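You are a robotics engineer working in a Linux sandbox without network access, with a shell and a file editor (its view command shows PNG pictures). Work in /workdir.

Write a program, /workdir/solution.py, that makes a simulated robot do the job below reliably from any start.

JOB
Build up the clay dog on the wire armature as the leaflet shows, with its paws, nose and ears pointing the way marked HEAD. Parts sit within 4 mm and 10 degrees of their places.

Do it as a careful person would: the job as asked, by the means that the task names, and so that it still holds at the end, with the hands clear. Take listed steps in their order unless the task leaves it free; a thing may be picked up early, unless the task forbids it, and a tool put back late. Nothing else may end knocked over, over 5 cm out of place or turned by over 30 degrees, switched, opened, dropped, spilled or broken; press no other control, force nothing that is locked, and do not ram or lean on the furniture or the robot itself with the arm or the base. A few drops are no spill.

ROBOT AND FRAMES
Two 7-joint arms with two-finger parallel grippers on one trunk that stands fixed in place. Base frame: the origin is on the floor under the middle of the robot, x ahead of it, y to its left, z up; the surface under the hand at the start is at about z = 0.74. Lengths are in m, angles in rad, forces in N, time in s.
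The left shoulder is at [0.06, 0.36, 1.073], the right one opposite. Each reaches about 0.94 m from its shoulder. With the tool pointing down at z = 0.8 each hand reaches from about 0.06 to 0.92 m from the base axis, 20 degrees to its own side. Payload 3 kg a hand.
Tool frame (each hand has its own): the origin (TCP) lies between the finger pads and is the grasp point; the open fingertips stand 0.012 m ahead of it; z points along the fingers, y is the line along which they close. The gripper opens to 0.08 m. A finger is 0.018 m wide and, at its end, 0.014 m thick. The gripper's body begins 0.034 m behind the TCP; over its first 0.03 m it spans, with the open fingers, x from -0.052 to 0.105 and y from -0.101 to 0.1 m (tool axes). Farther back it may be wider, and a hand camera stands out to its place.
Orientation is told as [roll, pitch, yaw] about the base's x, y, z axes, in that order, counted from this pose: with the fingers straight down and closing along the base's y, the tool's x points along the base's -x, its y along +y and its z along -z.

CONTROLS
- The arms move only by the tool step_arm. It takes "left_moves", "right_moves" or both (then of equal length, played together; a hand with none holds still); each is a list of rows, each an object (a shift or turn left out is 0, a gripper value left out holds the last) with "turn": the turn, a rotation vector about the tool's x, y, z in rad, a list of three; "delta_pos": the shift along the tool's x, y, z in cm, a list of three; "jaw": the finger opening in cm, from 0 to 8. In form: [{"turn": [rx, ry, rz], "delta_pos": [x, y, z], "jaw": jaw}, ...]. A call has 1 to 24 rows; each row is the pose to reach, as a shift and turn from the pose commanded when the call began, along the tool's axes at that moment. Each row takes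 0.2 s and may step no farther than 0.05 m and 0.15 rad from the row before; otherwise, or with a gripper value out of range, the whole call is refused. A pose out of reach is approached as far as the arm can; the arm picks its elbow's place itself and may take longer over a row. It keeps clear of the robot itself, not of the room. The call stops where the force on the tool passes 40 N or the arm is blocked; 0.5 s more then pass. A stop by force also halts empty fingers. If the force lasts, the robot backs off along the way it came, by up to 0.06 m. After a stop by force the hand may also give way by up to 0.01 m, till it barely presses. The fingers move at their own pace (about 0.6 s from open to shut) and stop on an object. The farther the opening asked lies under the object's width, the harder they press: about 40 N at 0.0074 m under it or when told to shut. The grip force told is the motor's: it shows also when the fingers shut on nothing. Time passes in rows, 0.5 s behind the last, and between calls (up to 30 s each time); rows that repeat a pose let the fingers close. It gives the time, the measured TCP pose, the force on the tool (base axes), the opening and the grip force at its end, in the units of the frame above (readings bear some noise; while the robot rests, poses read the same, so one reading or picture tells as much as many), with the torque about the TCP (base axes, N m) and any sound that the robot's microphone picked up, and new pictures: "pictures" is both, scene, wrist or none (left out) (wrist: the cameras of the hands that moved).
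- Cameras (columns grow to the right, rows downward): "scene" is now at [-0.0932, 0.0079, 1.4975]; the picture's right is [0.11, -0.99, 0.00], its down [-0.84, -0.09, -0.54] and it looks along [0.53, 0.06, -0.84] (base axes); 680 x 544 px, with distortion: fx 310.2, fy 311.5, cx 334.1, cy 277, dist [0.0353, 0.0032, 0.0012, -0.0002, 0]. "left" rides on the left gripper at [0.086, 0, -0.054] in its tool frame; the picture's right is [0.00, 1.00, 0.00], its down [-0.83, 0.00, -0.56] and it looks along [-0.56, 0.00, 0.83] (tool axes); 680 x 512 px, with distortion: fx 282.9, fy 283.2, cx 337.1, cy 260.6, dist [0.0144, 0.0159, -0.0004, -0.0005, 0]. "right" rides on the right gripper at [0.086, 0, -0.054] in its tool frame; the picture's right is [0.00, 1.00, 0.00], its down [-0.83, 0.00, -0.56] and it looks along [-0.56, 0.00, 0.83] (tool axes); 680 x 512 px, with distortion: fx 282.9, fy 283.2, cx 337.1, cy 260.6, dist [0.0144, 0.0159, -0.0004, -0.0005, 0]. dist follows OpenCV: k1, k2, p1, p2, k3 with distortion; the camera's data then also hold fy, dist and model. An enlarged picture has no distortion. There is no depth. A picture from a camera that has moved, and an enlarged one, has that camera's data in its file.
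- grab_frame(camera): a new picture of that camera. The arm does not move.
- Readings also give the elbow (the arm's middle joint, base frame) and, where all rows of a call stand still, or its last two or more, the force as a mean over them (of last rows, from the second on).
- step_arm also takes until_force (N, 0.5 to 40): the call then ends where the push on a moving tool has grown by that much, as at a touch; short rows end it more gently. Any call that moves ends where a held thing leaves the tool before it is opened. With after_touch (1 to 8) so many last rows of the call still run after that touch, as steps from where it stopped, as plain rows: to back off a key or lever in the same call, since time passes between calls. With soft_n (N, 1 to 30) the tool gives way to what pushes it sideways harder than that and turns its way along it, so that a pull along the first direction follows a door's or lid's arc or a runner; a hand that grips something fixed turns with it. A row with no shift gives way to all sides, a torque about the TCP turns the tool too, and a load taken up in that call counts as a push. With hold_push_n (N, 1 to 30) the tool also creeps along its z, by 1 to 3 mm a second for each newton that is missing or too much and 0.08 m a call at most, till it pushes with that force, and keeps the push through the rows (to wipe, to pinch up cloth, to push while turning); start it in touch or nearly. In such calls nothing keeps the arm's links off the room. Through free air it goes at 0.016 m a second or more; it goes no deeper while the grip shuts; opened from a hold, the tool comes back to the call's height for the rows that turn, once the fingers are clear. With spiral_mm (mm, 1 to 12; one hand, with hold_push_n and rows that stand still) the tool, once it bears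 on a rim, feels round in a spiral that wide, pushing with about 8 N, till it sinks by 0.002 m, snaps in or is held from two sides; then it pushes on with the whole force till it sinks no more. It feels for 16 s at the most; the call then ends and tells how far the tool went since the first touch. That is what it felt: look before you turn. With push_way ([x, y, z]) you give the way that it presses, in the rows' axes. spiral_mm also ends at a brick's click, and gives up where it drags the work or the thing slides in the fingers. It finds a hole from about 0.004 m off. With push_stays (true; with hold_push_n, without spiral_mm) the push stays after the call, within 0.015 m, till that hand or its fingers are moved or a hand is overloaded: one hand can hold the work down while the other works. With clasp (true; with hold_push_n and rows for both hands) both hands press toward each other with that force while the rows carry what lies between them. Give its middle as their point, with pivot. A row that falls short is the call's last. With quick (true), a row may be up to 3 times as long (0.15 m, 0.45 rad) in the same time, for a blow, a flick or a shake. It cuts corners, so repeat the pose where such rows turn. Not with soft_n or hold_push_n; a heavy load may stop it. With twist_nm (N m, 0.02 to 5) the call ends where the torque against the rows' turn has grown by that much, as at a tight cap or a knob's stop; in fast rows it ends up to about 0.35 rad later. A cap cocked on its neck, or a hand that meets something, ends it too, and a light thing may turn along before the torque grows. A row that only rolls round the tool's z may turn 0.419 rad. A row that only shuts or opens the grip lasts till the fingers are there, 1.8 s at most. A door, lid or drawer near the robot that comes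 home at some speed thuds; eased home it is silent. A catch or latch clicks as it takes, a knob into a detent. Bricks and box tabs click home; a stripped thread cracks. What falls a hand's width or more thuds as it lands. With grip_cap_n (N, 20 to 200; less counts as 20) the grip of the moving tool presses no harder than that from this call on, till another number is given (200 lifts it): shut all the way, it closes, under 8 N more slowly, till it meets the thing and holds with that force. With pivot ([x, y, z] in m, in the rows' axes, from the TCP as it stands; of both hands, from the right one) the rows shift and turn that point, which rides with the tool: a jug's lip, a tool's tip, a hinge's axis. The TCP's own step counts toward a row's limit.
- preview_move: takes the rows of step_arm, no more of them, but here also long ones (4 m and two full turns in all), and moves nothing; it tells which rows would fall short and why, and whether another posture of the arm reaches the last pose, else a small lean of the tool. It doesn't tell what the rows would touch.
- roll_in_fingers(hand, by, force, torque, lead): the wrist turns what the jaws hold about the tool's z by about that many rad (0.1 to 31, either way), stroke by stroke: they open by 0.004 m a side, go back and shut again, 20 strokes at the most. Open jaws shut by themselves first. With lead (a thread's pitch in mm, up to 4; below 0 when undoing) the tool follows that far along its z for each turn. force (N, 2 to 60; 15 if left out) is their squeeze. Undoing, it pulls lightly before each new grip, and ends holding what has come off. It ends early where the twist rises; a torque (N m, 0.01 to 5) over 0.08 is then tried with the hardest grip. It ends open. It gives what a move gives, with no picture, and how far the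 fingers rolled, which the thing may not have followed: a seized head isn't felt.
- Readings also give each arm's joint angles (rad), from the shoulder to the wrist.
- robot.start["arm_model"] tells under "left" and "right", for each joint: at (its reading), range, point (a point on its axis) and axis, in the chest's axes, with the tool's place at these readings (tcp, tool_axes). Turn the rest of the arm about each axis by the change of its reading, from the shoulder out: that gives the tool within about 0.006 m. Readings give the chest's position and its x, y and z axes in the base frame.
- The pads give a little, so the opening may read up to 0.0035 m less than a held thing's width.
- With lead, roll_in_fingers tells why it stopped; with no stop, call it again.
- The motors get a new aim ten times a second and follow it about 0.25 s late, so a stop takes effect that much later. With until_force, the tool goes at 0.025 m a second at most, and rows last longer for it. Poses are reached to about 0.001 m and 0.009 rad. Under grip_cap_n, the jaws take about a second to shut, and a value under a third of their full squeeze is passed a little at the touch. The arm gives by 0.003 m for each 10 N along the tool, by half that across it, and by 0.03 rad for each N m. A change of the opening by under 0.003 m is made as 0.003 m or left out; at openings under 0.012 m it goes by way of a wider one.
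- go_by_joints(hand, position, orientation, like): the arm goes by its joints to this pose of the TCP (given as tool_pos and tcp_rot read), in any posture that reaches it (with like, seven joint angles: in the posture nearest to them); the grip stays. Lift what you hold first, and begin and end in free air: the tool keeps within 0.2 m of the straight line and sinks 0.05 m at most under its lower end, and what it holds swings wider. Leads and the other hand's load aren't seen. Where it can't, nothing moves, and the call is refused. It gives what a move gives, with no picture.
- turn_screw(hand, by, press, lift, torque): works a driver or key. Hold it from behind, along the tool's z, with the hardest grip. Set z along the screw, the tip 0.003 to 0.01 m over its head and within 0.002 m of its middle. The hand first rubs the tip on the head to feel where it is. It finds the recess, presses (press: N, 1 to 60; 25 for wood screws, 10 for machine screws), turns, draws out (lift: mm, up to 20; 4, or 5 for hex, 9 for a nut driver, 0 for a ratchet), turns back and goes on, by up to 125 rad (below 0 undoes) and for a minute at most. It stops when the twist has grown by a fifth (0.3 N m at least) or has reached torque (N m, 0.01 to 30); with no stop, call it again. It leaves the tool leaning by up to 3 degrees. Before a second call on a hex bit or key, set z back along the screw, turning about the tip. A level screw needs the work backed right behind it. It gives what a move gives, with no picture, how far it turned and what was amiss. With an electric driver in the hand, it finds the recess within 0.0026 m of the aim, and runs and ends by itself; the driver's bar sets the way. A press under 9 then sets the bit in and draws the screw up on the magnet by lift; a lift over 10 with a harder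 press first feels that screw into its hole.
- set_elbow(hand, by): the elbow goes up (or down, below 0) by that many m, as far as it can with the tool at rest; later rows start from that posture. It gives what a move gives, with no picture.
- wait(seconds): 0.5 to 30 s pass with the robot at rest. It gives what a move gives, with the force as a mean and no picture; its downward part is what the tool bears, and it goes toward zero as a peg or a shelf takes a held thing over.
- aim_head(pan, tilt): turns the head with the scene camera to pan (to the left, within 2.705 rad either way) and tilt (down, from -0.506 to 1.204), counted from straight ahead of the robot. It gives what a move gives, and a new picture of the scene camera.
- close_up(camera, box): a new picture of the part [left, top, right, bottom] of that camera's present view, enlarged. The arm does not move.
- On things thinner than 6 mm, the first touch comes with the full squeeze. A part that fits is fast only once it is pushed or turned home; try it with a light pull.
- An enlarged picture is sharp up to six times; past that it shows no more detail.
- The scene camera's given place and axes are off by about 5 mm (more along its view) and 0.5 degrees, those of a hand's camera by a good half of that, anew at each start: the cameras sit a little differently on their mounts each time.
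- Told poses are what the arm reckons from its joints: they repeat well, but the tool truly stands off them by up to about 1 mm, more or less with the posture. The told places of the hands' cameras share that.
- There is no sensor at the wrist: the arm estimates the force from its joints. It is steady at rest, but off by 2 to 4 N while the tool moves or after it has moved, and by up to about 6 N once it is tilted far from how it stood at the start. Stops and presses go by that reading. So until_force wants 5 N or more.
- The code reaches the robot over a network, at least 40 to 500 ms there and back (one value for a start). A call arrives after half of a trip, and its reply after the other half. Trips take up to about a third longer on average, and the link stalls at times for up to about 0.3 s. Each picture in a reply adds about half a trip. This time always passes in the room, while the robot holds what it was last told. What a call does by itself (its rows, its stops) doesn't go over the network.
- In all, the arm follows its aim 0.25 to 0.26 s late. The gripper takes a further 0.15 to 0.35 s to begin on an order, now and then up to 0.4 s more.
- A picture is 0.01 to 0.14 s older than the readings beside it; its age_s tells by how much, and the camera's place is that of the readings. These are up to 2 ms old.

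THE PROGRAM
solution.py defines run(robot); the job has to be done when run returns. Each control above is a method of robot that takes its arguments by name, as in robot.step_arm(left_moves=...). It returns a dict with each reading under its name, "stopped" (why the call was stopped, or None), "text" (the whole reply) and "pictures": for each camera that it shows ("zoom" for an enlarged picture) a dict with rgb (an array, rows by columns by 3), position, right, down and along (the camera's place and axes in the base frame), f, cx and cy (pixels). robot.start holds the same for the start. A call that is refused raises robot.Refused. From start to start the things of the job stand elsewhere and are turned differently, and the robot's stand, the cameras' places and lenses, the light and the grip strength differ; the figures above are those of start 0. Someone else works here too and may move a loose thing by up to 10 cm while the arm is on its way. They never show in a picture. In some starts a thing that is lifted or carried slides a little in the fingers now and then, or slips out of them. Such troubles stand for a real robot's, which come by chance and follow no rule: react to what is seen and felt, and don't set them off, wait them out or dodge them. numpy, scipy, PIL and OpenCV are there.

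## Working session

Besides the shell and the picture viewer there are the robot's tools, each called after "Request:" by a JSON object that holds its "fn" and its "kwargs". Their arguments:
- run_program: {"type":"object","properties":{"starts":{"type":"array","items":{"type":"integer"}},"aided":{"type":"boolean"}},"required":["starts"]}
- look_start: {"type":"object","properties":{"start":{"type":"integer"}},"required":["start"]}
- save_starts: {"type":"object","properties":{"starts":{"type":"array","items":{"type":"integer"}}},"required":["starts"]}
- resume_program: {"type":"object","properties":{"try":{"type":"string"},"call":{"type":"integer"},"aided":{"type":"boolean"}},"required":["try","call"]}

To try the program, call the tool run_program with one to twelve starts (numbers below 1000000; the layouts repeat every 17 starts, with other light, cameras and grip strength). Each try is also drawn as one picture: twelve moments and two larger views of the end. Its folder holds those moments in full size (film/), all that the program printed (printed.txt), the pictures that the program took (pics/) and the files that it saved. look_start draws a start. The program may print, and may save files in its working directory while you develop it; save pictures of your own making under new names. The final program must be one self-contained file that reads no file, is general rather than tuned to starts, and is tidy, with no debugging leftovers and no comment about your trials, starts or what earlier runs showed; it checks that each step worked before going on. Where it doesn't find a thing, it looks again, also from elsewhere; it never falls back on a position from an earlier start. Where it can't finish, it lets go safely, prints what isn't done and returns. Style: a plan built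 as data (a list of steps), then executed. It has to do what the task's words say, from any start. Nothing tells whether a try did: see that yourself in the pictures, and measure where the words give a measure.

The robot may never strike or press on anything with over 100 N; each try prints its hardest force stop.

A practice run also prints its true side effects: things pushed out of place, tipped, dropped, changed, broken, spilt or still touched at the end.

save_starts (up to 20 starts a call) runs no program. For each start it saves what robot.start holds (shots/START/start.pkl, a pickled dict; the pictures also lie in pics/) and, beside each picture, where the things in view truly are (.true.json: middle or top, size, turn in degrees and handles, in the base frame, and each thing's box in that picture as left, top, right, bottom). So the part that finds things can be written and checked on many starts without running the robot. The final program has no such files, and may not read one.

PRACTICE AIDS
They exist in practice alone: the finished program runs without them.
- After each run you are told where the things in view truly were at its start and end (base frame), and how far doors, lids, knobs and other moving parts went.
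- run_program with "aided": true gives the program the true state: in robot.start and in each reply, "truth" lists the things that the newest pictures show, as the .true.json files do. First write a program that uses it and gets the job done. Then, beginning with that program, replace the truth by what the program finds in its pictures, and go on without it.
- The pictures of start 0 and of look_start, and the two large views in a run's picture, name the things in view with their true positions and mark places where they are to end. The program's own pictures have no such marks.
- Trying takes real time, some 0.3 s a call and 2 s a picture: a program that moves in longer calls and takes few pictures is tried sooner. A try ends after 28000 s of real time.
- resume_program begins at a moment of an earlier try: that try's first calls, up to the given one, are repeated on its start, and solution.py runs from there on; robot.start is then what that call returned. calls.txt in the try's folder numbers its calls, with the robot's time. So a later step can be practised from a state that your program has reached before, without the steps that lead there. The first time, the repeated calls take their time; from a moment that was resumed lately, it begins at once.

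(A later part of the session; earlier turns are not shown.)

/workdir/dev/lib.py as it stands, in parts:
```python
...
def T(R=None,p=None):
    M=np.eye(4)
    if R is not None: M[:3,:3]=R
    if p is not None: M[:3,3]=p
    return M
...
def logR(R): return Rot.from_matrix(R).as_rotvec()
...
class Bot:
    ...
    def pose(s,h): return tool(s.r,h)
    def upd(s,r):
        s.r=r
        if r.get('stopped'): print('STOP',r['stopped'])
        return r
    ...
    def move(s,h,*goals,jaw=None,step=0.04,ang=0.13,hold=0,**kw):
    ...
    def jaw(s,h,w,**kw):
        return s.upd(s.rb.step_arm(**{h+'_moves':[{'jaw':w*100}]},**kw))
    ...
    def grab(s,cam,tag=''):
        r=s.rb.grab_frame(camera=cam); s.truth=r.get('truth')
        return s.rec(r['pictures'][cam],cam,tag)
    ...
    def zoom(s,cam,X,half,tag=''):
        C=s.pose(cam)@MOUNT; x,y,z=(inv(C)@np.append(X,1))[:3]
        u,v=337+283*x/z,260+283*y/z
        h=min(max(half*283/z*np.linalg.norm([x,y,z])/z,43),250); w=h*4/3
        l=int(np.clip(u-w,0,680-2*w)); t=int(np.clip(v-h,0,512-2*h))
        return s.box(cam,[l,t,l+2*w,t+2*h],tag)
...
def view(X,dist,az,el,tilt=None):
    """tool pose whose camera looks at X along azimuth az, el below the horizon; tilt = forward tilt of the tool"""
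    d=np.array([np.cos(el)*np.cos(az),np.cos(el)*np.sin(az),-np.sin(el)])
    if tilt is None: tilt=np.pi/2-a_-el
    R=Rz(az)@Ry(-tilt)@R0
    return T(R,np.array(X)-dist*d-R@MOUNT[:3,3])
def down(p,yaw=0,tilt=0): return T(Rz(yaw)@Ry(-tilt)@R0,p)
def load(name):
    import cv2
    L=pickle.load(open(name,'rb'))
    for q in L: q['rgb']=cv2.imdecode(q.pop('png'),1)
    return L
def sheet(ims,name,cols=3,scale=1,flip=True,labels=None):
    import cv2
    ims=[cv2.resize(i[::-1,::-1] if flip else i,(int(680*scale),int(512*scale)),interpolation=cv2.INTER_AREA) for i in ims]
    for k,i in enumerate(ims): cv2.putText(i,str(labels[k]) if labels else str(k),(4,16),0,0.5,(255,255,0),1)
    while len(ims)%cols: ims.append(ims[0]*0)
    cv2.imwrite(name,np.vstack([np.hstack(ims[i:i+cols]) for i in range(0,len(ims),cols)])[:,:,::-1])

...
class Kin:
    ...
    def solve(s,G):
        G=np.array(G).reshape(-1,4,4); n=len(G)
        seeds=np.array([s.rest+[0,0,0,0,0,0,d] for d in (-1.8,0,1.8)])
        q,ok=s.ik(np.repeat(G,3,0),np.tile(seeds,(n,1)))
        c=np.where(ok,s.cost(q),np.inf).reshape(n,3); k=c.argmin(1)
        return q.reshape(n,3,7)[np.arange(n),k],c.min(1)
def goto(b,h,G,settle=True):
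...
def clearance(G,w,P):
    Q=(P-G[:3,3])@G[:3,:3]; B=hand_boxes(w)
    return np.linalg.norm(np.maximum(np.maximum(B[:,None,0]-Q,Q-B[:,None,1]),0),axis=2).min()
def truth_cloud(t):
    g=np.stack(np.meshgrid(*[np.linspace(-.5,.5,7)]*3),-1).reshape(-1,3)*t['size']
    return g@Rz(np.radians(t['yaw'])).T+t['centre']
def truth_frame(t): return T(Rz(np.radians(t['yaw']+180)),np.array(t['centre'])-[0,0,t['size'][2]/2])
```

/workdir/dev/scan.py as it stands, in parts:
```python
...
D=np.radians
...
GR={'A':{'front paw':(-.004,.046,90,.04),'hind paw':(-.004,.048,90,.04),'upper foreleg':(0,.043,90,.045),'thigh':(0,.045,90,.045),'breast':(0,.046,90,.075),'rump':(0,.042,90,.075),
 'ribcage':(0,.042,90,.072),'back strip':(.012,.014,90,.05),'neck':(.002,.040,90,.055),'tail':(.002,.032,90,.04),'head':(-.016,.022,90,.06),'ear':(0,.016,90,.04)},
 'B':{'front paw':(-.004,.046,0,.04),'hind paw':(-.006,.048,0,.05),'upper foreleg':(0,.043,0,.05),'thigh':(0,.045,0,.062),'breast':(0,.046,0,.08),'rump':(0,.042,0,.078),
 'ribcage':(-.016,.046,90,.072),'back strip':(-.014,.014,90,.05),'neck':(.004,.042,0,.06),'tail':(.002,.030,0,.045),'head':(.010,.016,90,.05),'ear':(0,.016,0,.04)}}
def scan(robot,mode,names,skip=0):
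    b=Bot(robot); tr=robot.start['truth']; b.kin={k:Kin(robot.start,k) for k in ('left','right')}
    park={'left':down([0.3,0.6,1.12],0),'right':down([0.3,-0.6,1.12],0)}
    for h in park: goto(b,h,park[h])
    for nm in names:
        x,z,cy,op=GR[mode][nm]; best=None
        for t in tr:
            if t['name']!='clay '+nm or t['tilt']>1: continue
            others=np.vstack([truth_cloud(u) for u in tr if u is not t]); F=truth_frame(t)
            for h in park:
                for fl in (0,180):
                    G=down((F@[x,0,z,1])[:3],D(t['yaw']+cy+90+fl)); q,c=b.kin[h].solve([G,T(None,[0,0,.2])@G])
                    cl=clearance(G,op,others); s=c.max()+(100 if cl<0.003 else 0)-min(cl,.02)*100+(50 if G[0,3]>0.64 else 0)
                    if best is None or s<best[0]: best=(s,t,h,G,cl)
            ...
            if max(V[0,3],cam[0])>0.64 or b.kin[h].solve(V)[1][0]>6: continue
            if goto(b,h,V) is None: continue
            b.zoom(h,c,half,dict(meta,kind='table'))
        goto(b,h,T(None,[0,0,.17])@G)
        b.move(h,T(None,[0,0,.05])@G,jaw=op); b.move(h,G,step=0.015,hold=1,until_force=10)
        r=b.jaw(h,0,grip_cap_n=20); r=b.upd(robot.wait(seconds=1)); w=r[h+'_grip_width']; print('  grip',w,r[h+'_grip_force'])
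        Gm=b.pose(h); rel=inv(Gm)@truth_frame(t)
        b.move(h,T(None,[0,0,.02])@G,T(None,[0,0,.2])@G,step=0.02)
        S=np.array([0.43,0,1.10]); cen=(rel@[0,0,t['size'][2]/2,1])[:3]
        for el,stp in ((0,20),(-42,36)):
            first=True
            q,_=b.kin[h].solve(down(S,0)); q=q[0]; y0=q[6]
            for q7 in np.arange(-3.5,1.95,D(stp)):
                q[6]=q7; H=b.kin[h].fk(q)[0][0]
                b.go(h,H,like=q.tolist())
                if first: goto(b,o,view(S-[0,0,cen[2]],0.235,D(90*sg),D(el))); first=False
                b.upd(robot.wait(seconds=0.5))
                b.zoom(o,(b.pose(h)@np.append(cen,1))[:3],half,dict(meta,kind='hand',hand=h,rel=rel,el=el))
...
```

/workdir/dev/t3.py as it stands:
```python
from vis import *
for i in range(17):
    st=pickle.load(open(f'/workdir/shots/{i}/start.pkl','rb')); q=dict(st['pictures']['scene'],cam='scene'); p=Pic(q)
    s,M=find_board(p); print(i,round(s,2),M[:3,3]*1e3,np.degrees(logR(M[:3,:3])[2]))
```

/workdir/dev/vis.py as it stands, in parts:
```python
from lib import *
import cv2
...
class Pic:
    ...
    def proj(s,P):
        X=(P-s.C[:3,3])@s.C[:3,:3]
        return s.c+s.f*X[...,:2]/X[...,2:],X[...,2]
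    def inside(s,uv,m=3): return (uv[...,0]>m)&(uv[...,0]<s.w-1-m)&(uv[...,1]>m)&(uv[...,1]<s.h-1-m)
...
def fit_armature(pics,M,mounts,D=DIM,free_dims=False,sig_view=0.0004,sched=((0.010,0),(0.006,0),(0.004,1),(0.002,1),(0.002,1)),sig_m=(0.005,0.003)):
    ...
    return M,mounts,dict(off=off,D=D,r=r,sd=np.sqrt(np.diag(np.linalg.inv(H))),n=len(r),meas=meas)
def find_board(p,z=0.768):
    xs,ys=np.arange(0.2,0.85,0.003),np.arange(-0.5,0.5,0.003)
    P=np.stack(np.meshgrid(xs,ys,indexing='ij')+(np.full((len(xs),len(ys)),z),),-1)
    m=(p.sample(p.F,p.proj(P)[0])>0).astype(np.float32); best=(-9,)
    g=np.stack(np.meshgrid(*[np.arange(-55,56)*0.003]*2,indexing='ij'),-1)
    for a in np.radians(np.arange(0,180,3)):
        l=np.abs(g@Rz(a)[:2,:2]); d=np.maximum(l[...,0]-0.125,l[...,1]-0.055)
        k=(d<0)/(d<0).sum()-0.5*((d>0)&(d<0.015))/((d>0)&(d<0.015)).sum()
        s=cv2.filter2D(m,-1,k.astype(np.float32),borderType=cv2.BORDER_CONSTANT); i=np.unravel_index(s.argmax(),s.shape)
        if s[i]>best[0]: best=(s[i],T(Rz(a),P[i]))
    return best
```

View /workdir/v/a.png

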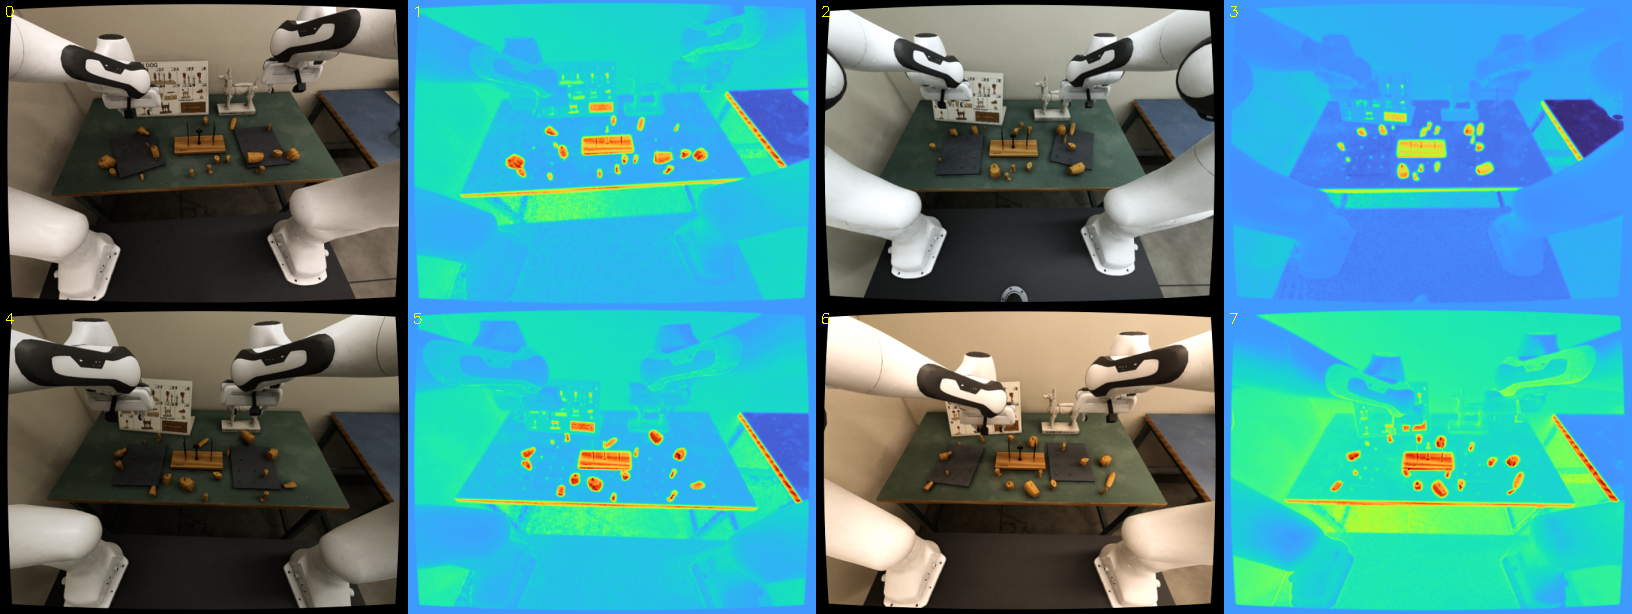

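```bash
cd /workdir/dev; cat >> vis.py <<'EOF'
def tint(q):
    p=Pic(q); g=np.stack(np.meshgrid(np.arange(.3,.75,.01),np.arange(-.55,.55,.01),[0.74]),-1).reshape(-1,3); uv=p.proj(g)[0]; uv=uv[p.inside(uv)]
    px=cv2.blur(p.rgb.astype(np.float32),(3,3))[uv[:,1].astype(int),uv[:,0].astype(int)]; gr=px[:,1]/(px[:,0]+px[:,2]+1); tab=np.median(px[gr>np.percentile(gr,70)],0)
    return float(tab[0]/tab[2])
EOF
sed -i 's/def find_board(p,z=0.768)/def find_board(p,z=0.759)/; s/p.proj(P)\[0\])>0)/p.proj(P)[0])>3)/; s/best=(s\[i\],T(Rz(a),P\[i\]))/best=(s[i],T(Rz(a),P[i]+[0,0,0.009]))/; s/l\[...,1\]-0.055)/l[...,1]-0.06)/' vis.py
sed -i 's/p=Pic(q)$/p=Pic(q,2*tint(q))/' t3.py; python3 t3.py
python3 - <<'EOF'
s=open('/workdir/dev/scan.py').read()
s=s.replace("from lib import *","from vis import *")
s=s.replace("""    for nm in names:
""","""    calib(b,park)
    for nm in names:
""")
s=s.replace("def scan(","""def calib(b,park):
    sc=b.grab('scene','scene'); M=find_board(Pic(sc,2*tint(sc)))[1]; A=M[:3,3]+[0,0,0.05]; P=[]; b.k={}
    for h,sg in (('left',1),('right',-1)):
        for az,el,d in ((-30,65,.3),(-60,35,.3),(-115,65,.32),(-165,72,.32),(25,55,.3)):
            if goto(b,h,view(A,d,D(az*sg),D(el))) is None: continue
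            if h not in b.k: b.k[h]=2*tint(b.grab(h,'cal'))
            P.append(Pic(b.zoom(h,A,0.105,'arm'),b.k[h]))
        goto(b,h,park[h])
    b.M,b.mounts,o=fit_armature(P,M,{'left':np.zeros(6),'right':np.zeros(6)},sched=((0.02,0),(0.01,0),(0.005,0),(0.003,1),(0.002,1),(0.002,1)))
    print('armature',b.M[:3,3]*1e3,np.degrees(logR(b.M[:3,:3])[2]),{k:v*1e3 for k,v in b.mounts.items()},np.median(abs(o['r']))*1e3,o['off'].std()*1e3)
    b.log.append(dict(tag='calib',M=b.M,mounts=b.mounts,k=b.k,rgb=np.zeros((2,2,3),np.uint8)))
def scan(""")
s=s.replace("S=np.array([0.43,0,1.10])","S=np.array([0.43,0,1.14])").replace("((0,20),(-42,36))","((-4,20),(-42,36))")
s=s.replace("        x,z,cy,op=GR[mode][nm]; best=None","        nm,mode=nm[:-1],nm[-1]; x,z,cy,op=GR[mode][nm]; best=None").replace("def scan(robot,mode,names,skip=0)","def scan(robot,names)")
open('/workdir/dev/scan.py','w').write(s)
EOF
cat > t5.py <<'EOF'
from scan import *
for i in (6,10,1,2,4,13,15,16,14,12,3):
    st=pickle.load(open(f'/workdir/shots/{i}/start.pkl','rb')); tr=json.load(open(f'/workdir/shots/{i}/pics/000_scene.true.json'))['things']; kin={k:Kin(st,k) for k in ('left','right')}
    line=f'{i} {st["pictures"]["scene"]["f"]}: '
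    for nm in GR['A']:
      for mode in 'AB':
        x,z,cy,op=GR[mode][nm]; best=999
        for t in tr:
            if t['name']!='clay '+nm or t['tilt']>1: continue
            others=np.vstack([truth_cloud(u) for u in tr if u is not t]); F=truth_frame(t)
            for h in kin:
                for fl in (0,180):
                    G=down((F@[x,0,z,1])[:3],D(t['yaw']+cy+90+fl)); q,c=kin[h].solve([G,T(None,[0,0,.2])@G])
                    cl=clearance(G,op,others); best=min(best,c.max()+(100 if cl<0.003 else 0)-min(cl,.02)*100+(50 if G[0,3]>0.64 else 0))
        if best>5: line+=f'{nm}{mode}:{best:.0f} '
    print(line)
EOF
python3 t5.py
```

```text
0 0.86 [500.  -2. 768.] 89.99999999999999
1 0.83 [503.  13. 768.] 92.99999999999999
2 0.83 [500.  52. 768.] 89.99999999999999
3 0.92 [539. -44. 768.] 89.99999999999999
4 0.95 [500.  10. 768.] 89.99999999999999
5 0.84 [545. 109. 768.] 87.0
6 0.92 [449. -47. 768.] 89.99999999999999
7 0.8 [446. 103. 768.] 92.99999999999999
8 0.86 [500.  34. 768.] 89.99999999999999
9 0.85 [530.  37. 768.] 89.99999999999999
10 0.89 [545.  -2. 768.] 89.99999999999999
11 0.74 [653.  49. 768.] 89.99999999999999
12 0.85 [593.   1. 768.] 87.0
13 0.85 [494.  94. 768.] 89.99999999999999
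14 0.84 [551.  40. 768.] 89.99999999999999
15 0.81 [560.  -5. 768.] 87.0
16 0.86 [545.  46. 768.] 89.99999999999999
6 299.5: earA:101 earB:100 
10 265.7: ribcageA:49 back stripA:48 back stripB:48 tailA:150 tailB:150 headA:101 headB:101 earA:48 earB:48 
1 300.5: back stripA:48 back stripB:48 neckA:48 neckB:48 
2 295.2: breastA:100 rumpB:100 
4 299.1: back stripA:150 back stripB:150 neckA:48 neckB:48 tailB:101 headA:999 headB:999 
13 272.1: breastA:48 breastB:49 neckA:999 neckB:999 tailA:101 
15 315.6: upper forelegA:48 upper forelegB:50 breastA:48 breastB:48 
16 258.5: ribcageA:48 ribcageB:48 back stripA:101 back stripB:101 tailA:101 headA:48 headB:48 earA:101 
14 257.4: upper forelegA:49 upper forelegB:48 rumpA:999 rumpB:999 ribcageA:50 ribcageB:48 back stripA:999 back stripB:999 neckA:48 neckB:48 tailA:150 tailB:49 headA:48 headB:48 earA:101 
12 272.3: rumpA:48 rumpB:48 back stripA:150 back stripB:50 neckA:999 neckB:999 tailA:49 tailB:150 headA:999 headB:999 earA:100 
3 324.9: hind pawA:100 thighB:48 breastA:999 breastB:999 rumpA:999 rumpB:999 ribcageA:100 ribcageB:101 back stripA:48 back stripB:48 headA:48 headB:48 earB:100 
```

```bash
cd /workdir; cat > solution.py <<'EOF'
import sys; sys.path.insert(0,'/workdir/dev')
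from scan import *
def run(robot):
    f=robot.start['pictures']['scene']['f']
    jobs={299.5:['front pawB','hind pawA','hind pawB','upper forelegA','upper forelegB','thighA','thighB','breastB','rumpA','rumpB','ribcageA','ribcageB'],
          295.2:['front pawA','back stripA','back stripB','neckA','neckB','tailA','tailB','headA','headB','earA','earB']}
    print(time.ctime())
    scan(robot,jobs[f])
    print(time.ctime())
EOF
```

```text
(no output)
```

Request:
{"fn": "run_program", "kwargs": {"starts": [6,2], "aided": true}}

```text
start 6: the program ran to its end; ended at 1999 s after 1463 calls; force stops 1, the hardest at 93 N; side effects: none; picture: runs/008_start6/film.png
truly, at the start (base frame, m): clay front paw middle [0.228, -0.145, 0.766], turned -37.0 degrees; clay front paw middle [0.315, 0.356, 0.766], turned -8.0 degrees; clay hind paw middle [0.477, -0.347, 0.779], turned 63.0 degrees; clay hind paw middle [0.412, -0.385, 0.779], turned -33.0 degrees; clay upper foreleg middle [0.557, 0.138, 0.776], turned -94.0 degrees; clay upper foreleg middle [0.233, 0.063, 0.764], turned 54.0 degrees; clay thigh middle [0.36, -0.434, 0.765], turned 75.0 degrees; clay thigh middle [0.423, -0.466, 0.765], turned -94.0 degrees; clay breast middle [0.458, 0.149, 0.788], turned -92.0 degrees; clay rump middle [0.601, -0.086, 0.771], turned 38.0 degrees; clay ribcage middle [0.622, -0.288, 0.773], turned 147.0 degrees; clay back strip middle [0.553, -0.401, 0.76], turned 8.0 degrees; clay neck middle [0.42, 0.285, 0.782], turned -73.0 degrees; clay tail middle [0.307, -0.365, 0.782], turned 77.0 degrees; clay head middle [0.328, -0.041, 0.759], turned 79.0 degrees; clay ear middle [0.493, 0.266, 0.767], turned -9.0 degrees
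truly, at the end (base frame, m): clay front paw middle [0.226, -0.143, 0.766], turned -33.0 degrees; clay front paw middle [0.315, 0.356, 0.766], turned -8.0 degrees; clay hind paw middle [0.478, -0.347, 0.779], turned 63.0 degrees; clay hind paw middle [0.412, -0.385, 0.779], turned -33.0 degrees; clay upper foreleg middle [0.622, 0.131, 0.765], turned -89.0 degrees; clay upper foreleg middle [0.233, 0.063, 0.764], turned 53.0 degrees; clay thigh middle [0.36, -0.434, 0.765], turned 75.0 degrees; clay thigh middle [0.465, -0.45, 0.75], turned -87.0 degrees; clay breast middle [0.46, 0.15, 0.788], turned -90.0 degrees; clay rump middle [0.56, -0.154, 0.764], turned -108.0 degrees; clay ribcage middle [0.62, -0.206, 0.762], turned 155.0 degrees; clay back strip middle [0.553, -0.401, 0.76], turned 8.0 degrees; clay neck middle [0.42, 0.285, 0.782], turned -73.0 degrees; clay tail middle [0.307, -0.365, 0.782], turned 77.0 degrees; clay head middle [0.328, -0.041, 0.759], turned 79.0 degrees; clay ear middle [0.493, 0.266, 0.767], turned -9.0 degrees
i Jan  1 03:58:26 2027
posture differs [-0.12  0.    0.12 -0.   -0.01  0.    0.01]
posture differs [ 0.14  0.   -0.14 -0.    0.01  0.   -0.  ]
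no ik right [ 0.37 -0.17  0.97]
armature [449.96 -49.81 769.15] 89.94430188658895 {'left': array([-0.76, -2.6 , -2.44,  0.96, -0.62,  0.18]), 'right': array([-5.66,  4.33,  1.4 , -0.99,  1.23,  1.28])} 0.09530285674969052 0.34902957392618855
front paw left -1.3 0.054
refused it found no way there; nothing moved
refused it found no way there; nothing moved
refused it found no way there; nothing moved
  grip 0.0174 19.1
  grip after 0.0172
hind paw right -0.4 0.0339
  grip 0.0153 18.3
  grip after 0.0153
hind paw right 0.2 0.0154
posture differs [ 0.11  0.   -0.11 -0.    0.01  0.01 -0.  ]
  grip 0.0242 19.1
  grip after 0.0242
upper foreleg right -0.2 0.0383
posture differs [ 0.11  0.   -0.11 -0.    0.01  0.   -0.01]
  grip 0.0226 19.0
  grip after 0.0226
upper foreleg right -1.5 0.0241
  grip 0.0299 19.5
  grip after 0.0299
thigh right 2.9 0.0068
  grip 0.0239 19.8
STOP stopped in row 7 (right hand): the held thing left the tool; the commanded pose is now the measured one
  grip after 0.0
thigh right 3.0 0.0052
  grip 0.0 0.1
  grip after 0.0
breast right -1.5 0.0242
  grip 0.0606 19.5
STOP stopped in row 7 (right hand): the held thing left the tool; the commanded pose is now the measured one
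  grip after 0.0
STOP stopped in row 5 (right hand): the force on the tool passed its limit at 93 N (the readings are from after the stop); the commanded pose is now the measured one
STOP stopped in row 1 (right hand): the force on the tool changed by as much as was asked; the commanded pose now lies on the row's line, as far along as the tool got
rump right -1.8 0.081
  grip 0.0484 19.5
  grip after 0.0484
rump right -1.7 0.0886
posture differs [ 0.12  0.   -0.12 -0.    0.01  0.   -0.01]
  grip 0.0549 19.2
STOP stopped in row 7 (right hand): the held thing left the tool; the commanded pose is now the measured one
  grip after 0.0003
ribcage right -1.6 0.0412
STOP stopped in row 4 (right hand): the force on the tool changed by as much as was asked; the commanded pose now lies on the row's line, as far along as the tool got
  grip 0.0 4.0
  grip after 0.0
ribcage right -1.6 0.0474
STOP stopped in row 4 (right hand): the force on the tool changed by as much as was asked; the commanded pose now lies on the row's line, as far along as the tool got
  grip 0.0 6.4
  grip after 0.0
real time 1423.6926276683807
Fri Jan  1 04:22:10 2027

start 2: the program ran to its end; ended at 1695 s after 1348 calls; force stops 1, the hardest at 41 N; side effects: none; picture: runs/008_start2/film.png
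truly, at the start (base frame, m): clay front paw middle [0.345, 0.13, 0.766], turned -110.0 degrees; clay front paw middle [0.65, 0.327, 0.766], turned -99.0 degrees; clay hind paw middle [0.473, -0.371, 0.767], turned -26.0 degrees; clay hind paw middle [0.283, 0.067, 0.767], turned 137.0 degrees; clay upper foreleg middle [0.316, 0.008, 0.764], turned -29.0 degrees; clay upper foreleg middle [0.293, 0.369, 0.75], turned -102.0 degrees; clay thigh middle [0.319, -0.079, 0.765], turned 2.0 degrees; clay thigh middle [0.653, -0.158, 0.765], turned -137.0 degrees; clay breast middle [0.621, 0.112, 0.776], turned -10.0 degrees; clay rump middle [0.602, 0.035, 0.771], turned 84.0 degrees; clay ribcage middle [0.49, -0.241, 0.785], turned -43.0 degrees; clay back strip middle [0.299, -0.217, 0.748], turned 122.0 degrees; clay neck middle [0.476, 0.343, 0.782], turned 91.0 degrees; clay tail middle [0.36, -0.376, 0.77], turned -45.0 degrees; clay head middle [0.396, 0.529, 0.759], turned -132.0 degrees; clay ear middle [0.478, 0.236, 0.755], turned -53.0 degrees
truly, at the end (base frame, m): clay front paw middle [0.344, 0.13, 0.766], turned -110.0 degrees; clay front paw middle [0.65, 0.327, 0.766], turned -99.0 degrees; clay hind paw middle [0.473, -0.371, 0.767], turned -26.0 degrees; clay hind paw middle [0.283, 0.067, 0.767], turned 137.0 degrees; clay upper foreleg middle [0.316, 0.008, 0.764], turned -29.0 degrees; clay upper foreleg middle [0.293, 0.369, 0.75], turned -102.0 degrees; clay thigh middle [0.319, -0.079, 0.765], turned 2.0 degrees; clay thigh middle [0.653, -0.158, 0.765], turned -137.0 degrees; clay breast middle [0.621, 0.112, 0.776], turned -10.0 degrees; clay rump middle [0.602, 0.035, 0.771], turned 84.0 degrees; clay ribcage middle [0.49, -0.241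, 0.785], turned -43.0 degrees; clay back strip middle [0.299, -0.217, 0.748], turned 122.0 degrees; clay neck middle [0.479, 0.344, 0.782], turned 92.0 degrees; clay tail middle [0.362, -0.378, 0.77], turned -43.0 degrees; clay head middle [0.369, 0.503, 0.771], turned -130.0 degrees; clay ear middle [0.48, 0.239, 0.755], turned -63.0 degrees
fused it found no way there; nothing moved
  grip 0.026 21.2
  grip after 0.026
neck left -0.1 0.0689
  grip 0.0315 20.7
  grip after 0.0315
neck left -0.2 0.0478
  grip 0.0359 20.7
  grip after 0.0329
STOP stopped in row 1 (left hand): the force on the tool changed by as much as was asked; the commanded pose now lies on the row's line, as far along as the tool got
tail left -1.2 0.0393
refused it found no way there; nothing moved
refused it found no way there; nothing moved
refused it found no way there; nothing moved
  grip 0.0133 20.8
  grip after 0.0131
tail left -1.3 0.0486
refused it found no way there; nothing moved
  grip 0.0154 21.2
  grip after 0.0154
STOP stopped in row 3 (left hand): the force on the tool changed by as much as was asked; the commanded pose now lies on the row's line, as far along as the tool got
head left 3.4 0.0607
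posture differs [ 0.12  0.   -0.12  0.    0.    0.   -0.  ]
STOP stopped in row 5 (left hand): the force on the tool changed by as much as was asked; the commanded pose now lies on the row's line, as far along as the tool got
  grip 0.0347 20.6
STOP stopped in row 6 (left hand): the held thing left the tool; the commanded pose is now the measured one
  grip after 0.0
STOP stopped in row 5 (left hand): the force on the tool passed its limit at 41 N (the readings are from after the stop); the commanded pose is now the measured one
STOP stopped in row 1 (left hand): the force on the tool changed by as much as was asked; the commanded pose now lies on the row's line, as far along as the tool got
head left 2.4 0.0801
  grip 0.0 16.6
  grip after 0.0
ear right -1.6 0.0325
STOP stopped in row 5 (right hand): the force on the tool changed by as much as was asked; the commanded pose now lies on the row's line, as far along as the tool got
  grip 0.012 20.7
  grip after 0.0115
STOP stopped in row 2 (right hand): the force on the tool changed by as much as was asked; the commanded pose now lies on the row's line, as far along as the tool got
ear right -0.9 0.0145
refused it found no way there; nothing moved
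STOP stopped in row 5 (right hand): the force on the tool changed by as much as was asked; the commanded pose now lies on the row's line, as far along as the tool got
  grip 0.0115 20.8
  grip after 0.0113
STOP stopped in row 2 (right hand): the force on the tool changed by as much as was asked; the commanded pose now lies on the row's line, as far along as the tool got
real time 1269.2737972736359
Fri Jan  1 04:19:32 2027
```

```bash
cd /workdir; cat runs/008_start2/printed.txt | head -12; python3 -c "
import sys; sys.path.insert(0,'dev')
from lib import *
ims=[];lab=[]
for r in ('008_start6','008_start2'):
  L=load(f'runs/{r}/exp.pkl'); G={}
  for q in L:
    if isinstance(q['tag'],dict): G.setdefault((q['tag']['name'],q['tag']['mode']),[]).append(q)
  for k,v in G.items():
    t=[q for q in v if q['tag']['kind']=='table']; h=[q for q in v if q['tag']['kind']=='hand']
    print(k,len(t),len(h))
    ims+=[t[-1]['rgb'],h[3]['rgb'],h[-3]['rgb']]; lab+=[k,'','']
sheet(ims,'v/a.png',9,0.28,labels=lab)
"
```

```text
Fri Jan  1 03:58:23 2027
armature [500.19  49.84 769.07] 89.77291452238377 {'left': array([-3.95, -0.5 , -4.09,  2.36,  1.61,  1.7 ]), 'right': array([ 3.09, -1.85, -1.33,  0.99, -0.56, -2.77])} 0.10349952779357442 0.313854549340077
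front paw right -1.5 0.0381
  grip 0.0159 21.2
  grip after 0.0159
back strip left -1.4 0.0541
refused it found no way there; nothing moved
refused it found no way there; nothing moved
STOP stopped in row 4 (left hand): the force on the tool changed by as much as was asked; the commanded pose now lies on the row's line, as far along as the tool got
  grip 0.0 16.5
  grip after 0.0
STOP stopped in row 2 (left hand): the force on the tool changed by as much as was asked; the commanded pose now lies on the row's line, as far along as the tool got
('front paw', 'B') 9 25
('hind paw', 'A') 10 25
('hind paw', 'B') 7 25
('upper foreleg', 'A') 10 25
('upper foreleg', 'B') 6 25
('thigh', 'A') 8 25
('thigh', 'B') 5 25
('breast', 'B') 8 25
('rump', 'A') 7 25
('rump', 'B') 7 25
('ribcage', 'A') 7 25
('ribcage', 'B') 6 25
('front paw', 'A') 10 25
('back strip', 'A') 9 25
('back strip', 'B') 9 25
('neck', 'A') 10 25
('neck', 'B') 7 25
('tail', 'A') 3 25
('tail', 'B') 5 25
('head', 'A') 8 25
('head', 'B') 6 25
('ear', 'A') 8 25
('ear', 'B') 6 25
```

View /workdir/v/a.png

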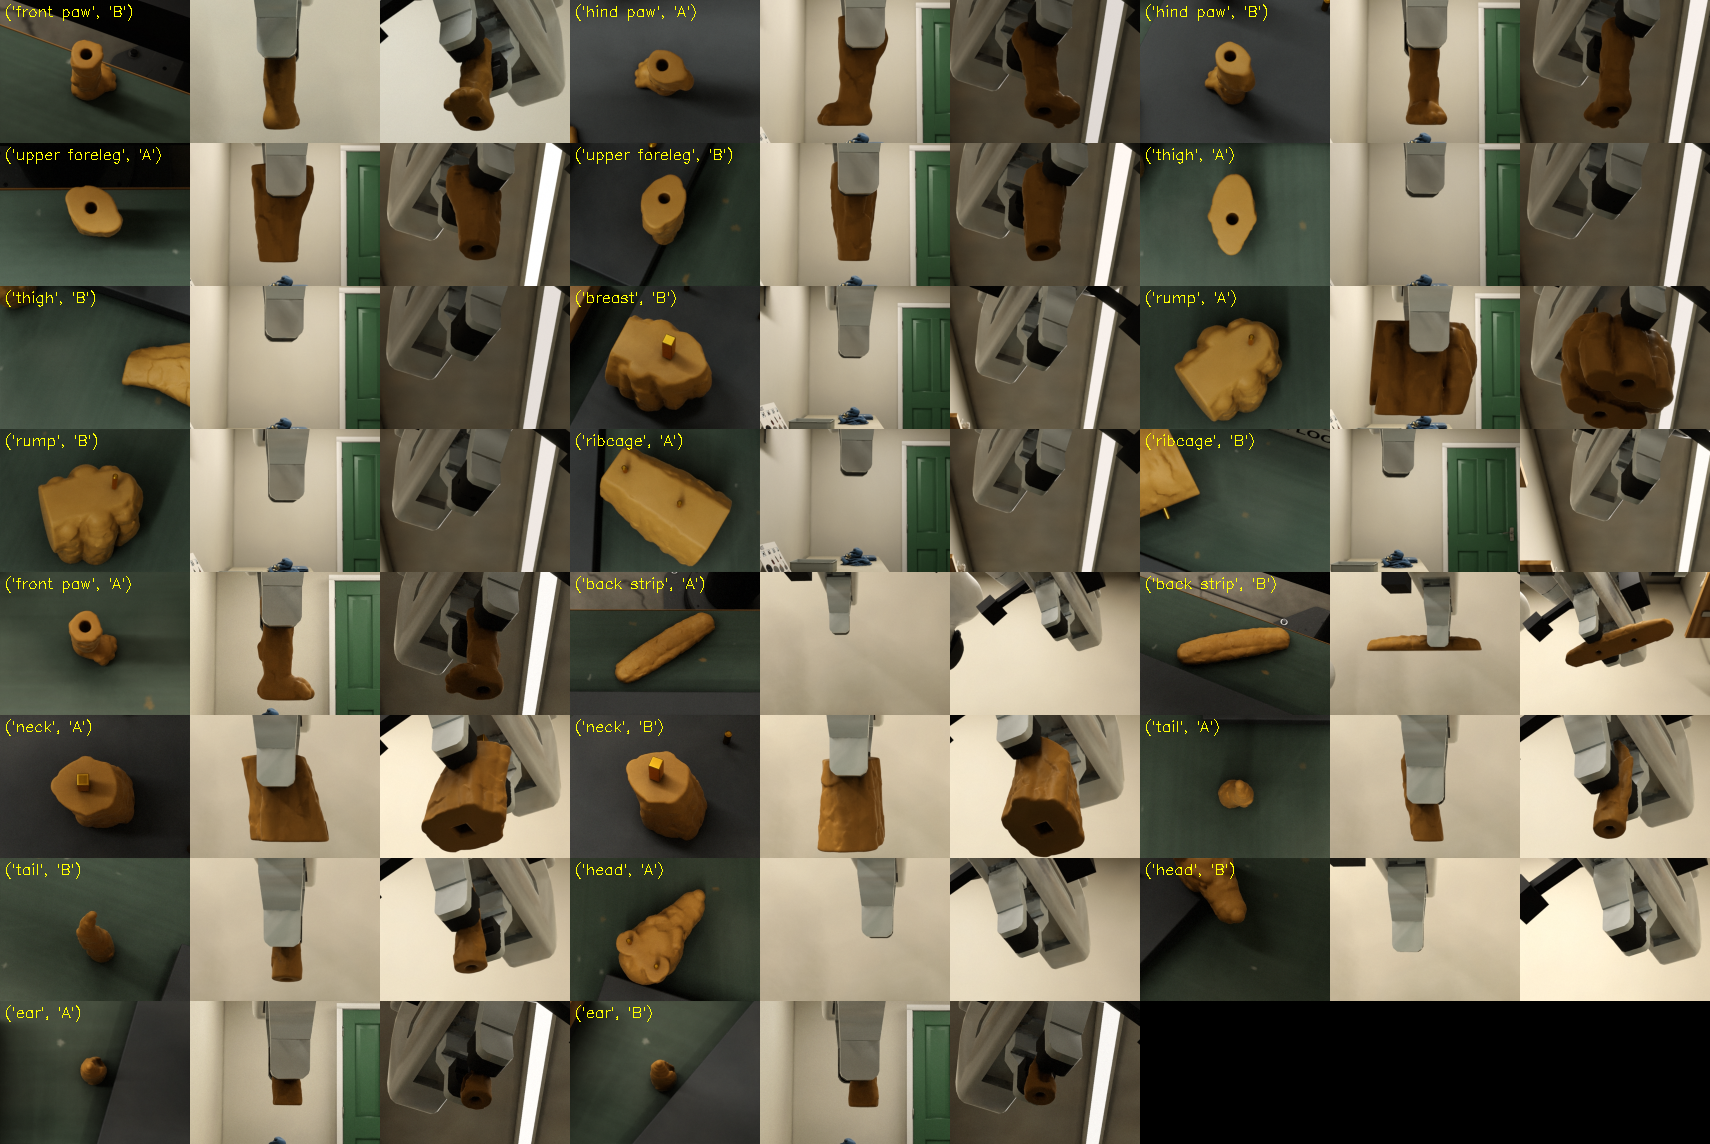

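```bash
cd /workdir; cat >> dev/scan.py <<'EOF'
def near(tr,name,c):
    L=[t for t in tr if t['name']==name]
    return min(L,key=lambda t:np.linalg.norm(np.array(t['centre'])[:2]-c[:2])) if L else None
def pickplan(b,tr,nm,mode):
    x,z,cy,op=GR[mode][nm]; best=(999,None,None,None,None)
    for t in tr:
        if t['name']!='clay '+nm or t['tilt']>1: continue
        others=np.vstack([truth_cloud(u) for u in tr if u is not t]); F=truth_frame(t)
        for h in b.kin:
            for fl in (0,180):
                G=down((F@[x,0,z,1])[:3],D(t['yaw']+cy+90+fl)); q,c=b.kin[h].solve([G,T(None,[0,0,.2])@G])
                cl=clearance(G,op,others); s=c.max()+(100 if cl<0.003 else 0)-min(cl,.02)*100+(50 if G[0,3]>0.64 else 0)
                if s<best[0]: best=(s,t,h,G,op)
    return best
def griptest(robot,names,cap):
    b=Bot(robot); b.kin={k:Kin(robot.start,k) for k in ('left','right')}
    park={'left':down([0.3,0.6,1.12],0),'right':down([0.3,-0.6,1.12],0)}
    for h in park: goto(b,h,park[h])
    for nm in names:
        b.grab('scene'); tr=b.truth
        s,t,h,G,op=pickplan(b,tr,nm[:-1],nm[-1])
        if s>40: continue
        c0=np.array(t['centre'])
        def rep(tag):
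            u=near(b.r.get('truth') or [],t['name'],c0); f=b.r[h+'_wrist_force']
            return f" |{tag} dz={1e3*(b.pose(h)[2,3]-G[2,3]):.0f} w={b.r[h+'_grip_width']*1e3:.1f} g={b.r[h+'_grip_force']:.0f} fz={f[2]} "+(f"{np.round((u['centre']-c0)*1e3).astype(int).tolist()} y{u['yaw']-t['yaw']:.0f} t{u['tilt']}" if u else 'none')
        goto(b,h,T(None,[0,0,.17])@G); b.move(h,T(None,[0,0,.05])@G,jaw=op,pictures='wrist'); line=f'{nm} {h} '+rep('pre')
        r=b.move(h,G,step=0.015,hold=1,until_force=10); line+=rep('dn')
        b.jaw(h,0,grip_cap_n=cap); b.upd(robot.wait(seconds=1)); line+=rep('grip'); ok=True
        for dz in (0.02,0.07,0.14):
            r=b.move(h,T(None,[0,0,dz])@G,step=0.02); line+=rep('up')
            if r['stopped'] or r[h+'_grip_width']<0.003: ok=False; break
        if ok:
            b.move(h,T(None,[0,0,.02])@G); b.move(h,T(None,[0,0,.0005])@G,step=0.01,until_force=6,hold=1)
        b.jaw(h,op); b.move(h,T(None,[0,0,.2])@G); line+=rep('end'); print(line); goto(b,h,park[h])
EOF
cat > solution.py <<'EOF'
import sys; sys.path.insert(0,'/workdir/dev')
from scan import *
def run(robot):
    f=robot.start['pictures']['scene']['f']
    cap={299.5:20,285.3:40,265.5:200}.get(f,30)
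    print('cap',cap)
    griptest(robot,['thighA','breastB','rumpB','ribcageA','headA','thighB','breastA','rumpA','neckA','earA','tailA'],cap)
EOF
```

```text
(no output)
```

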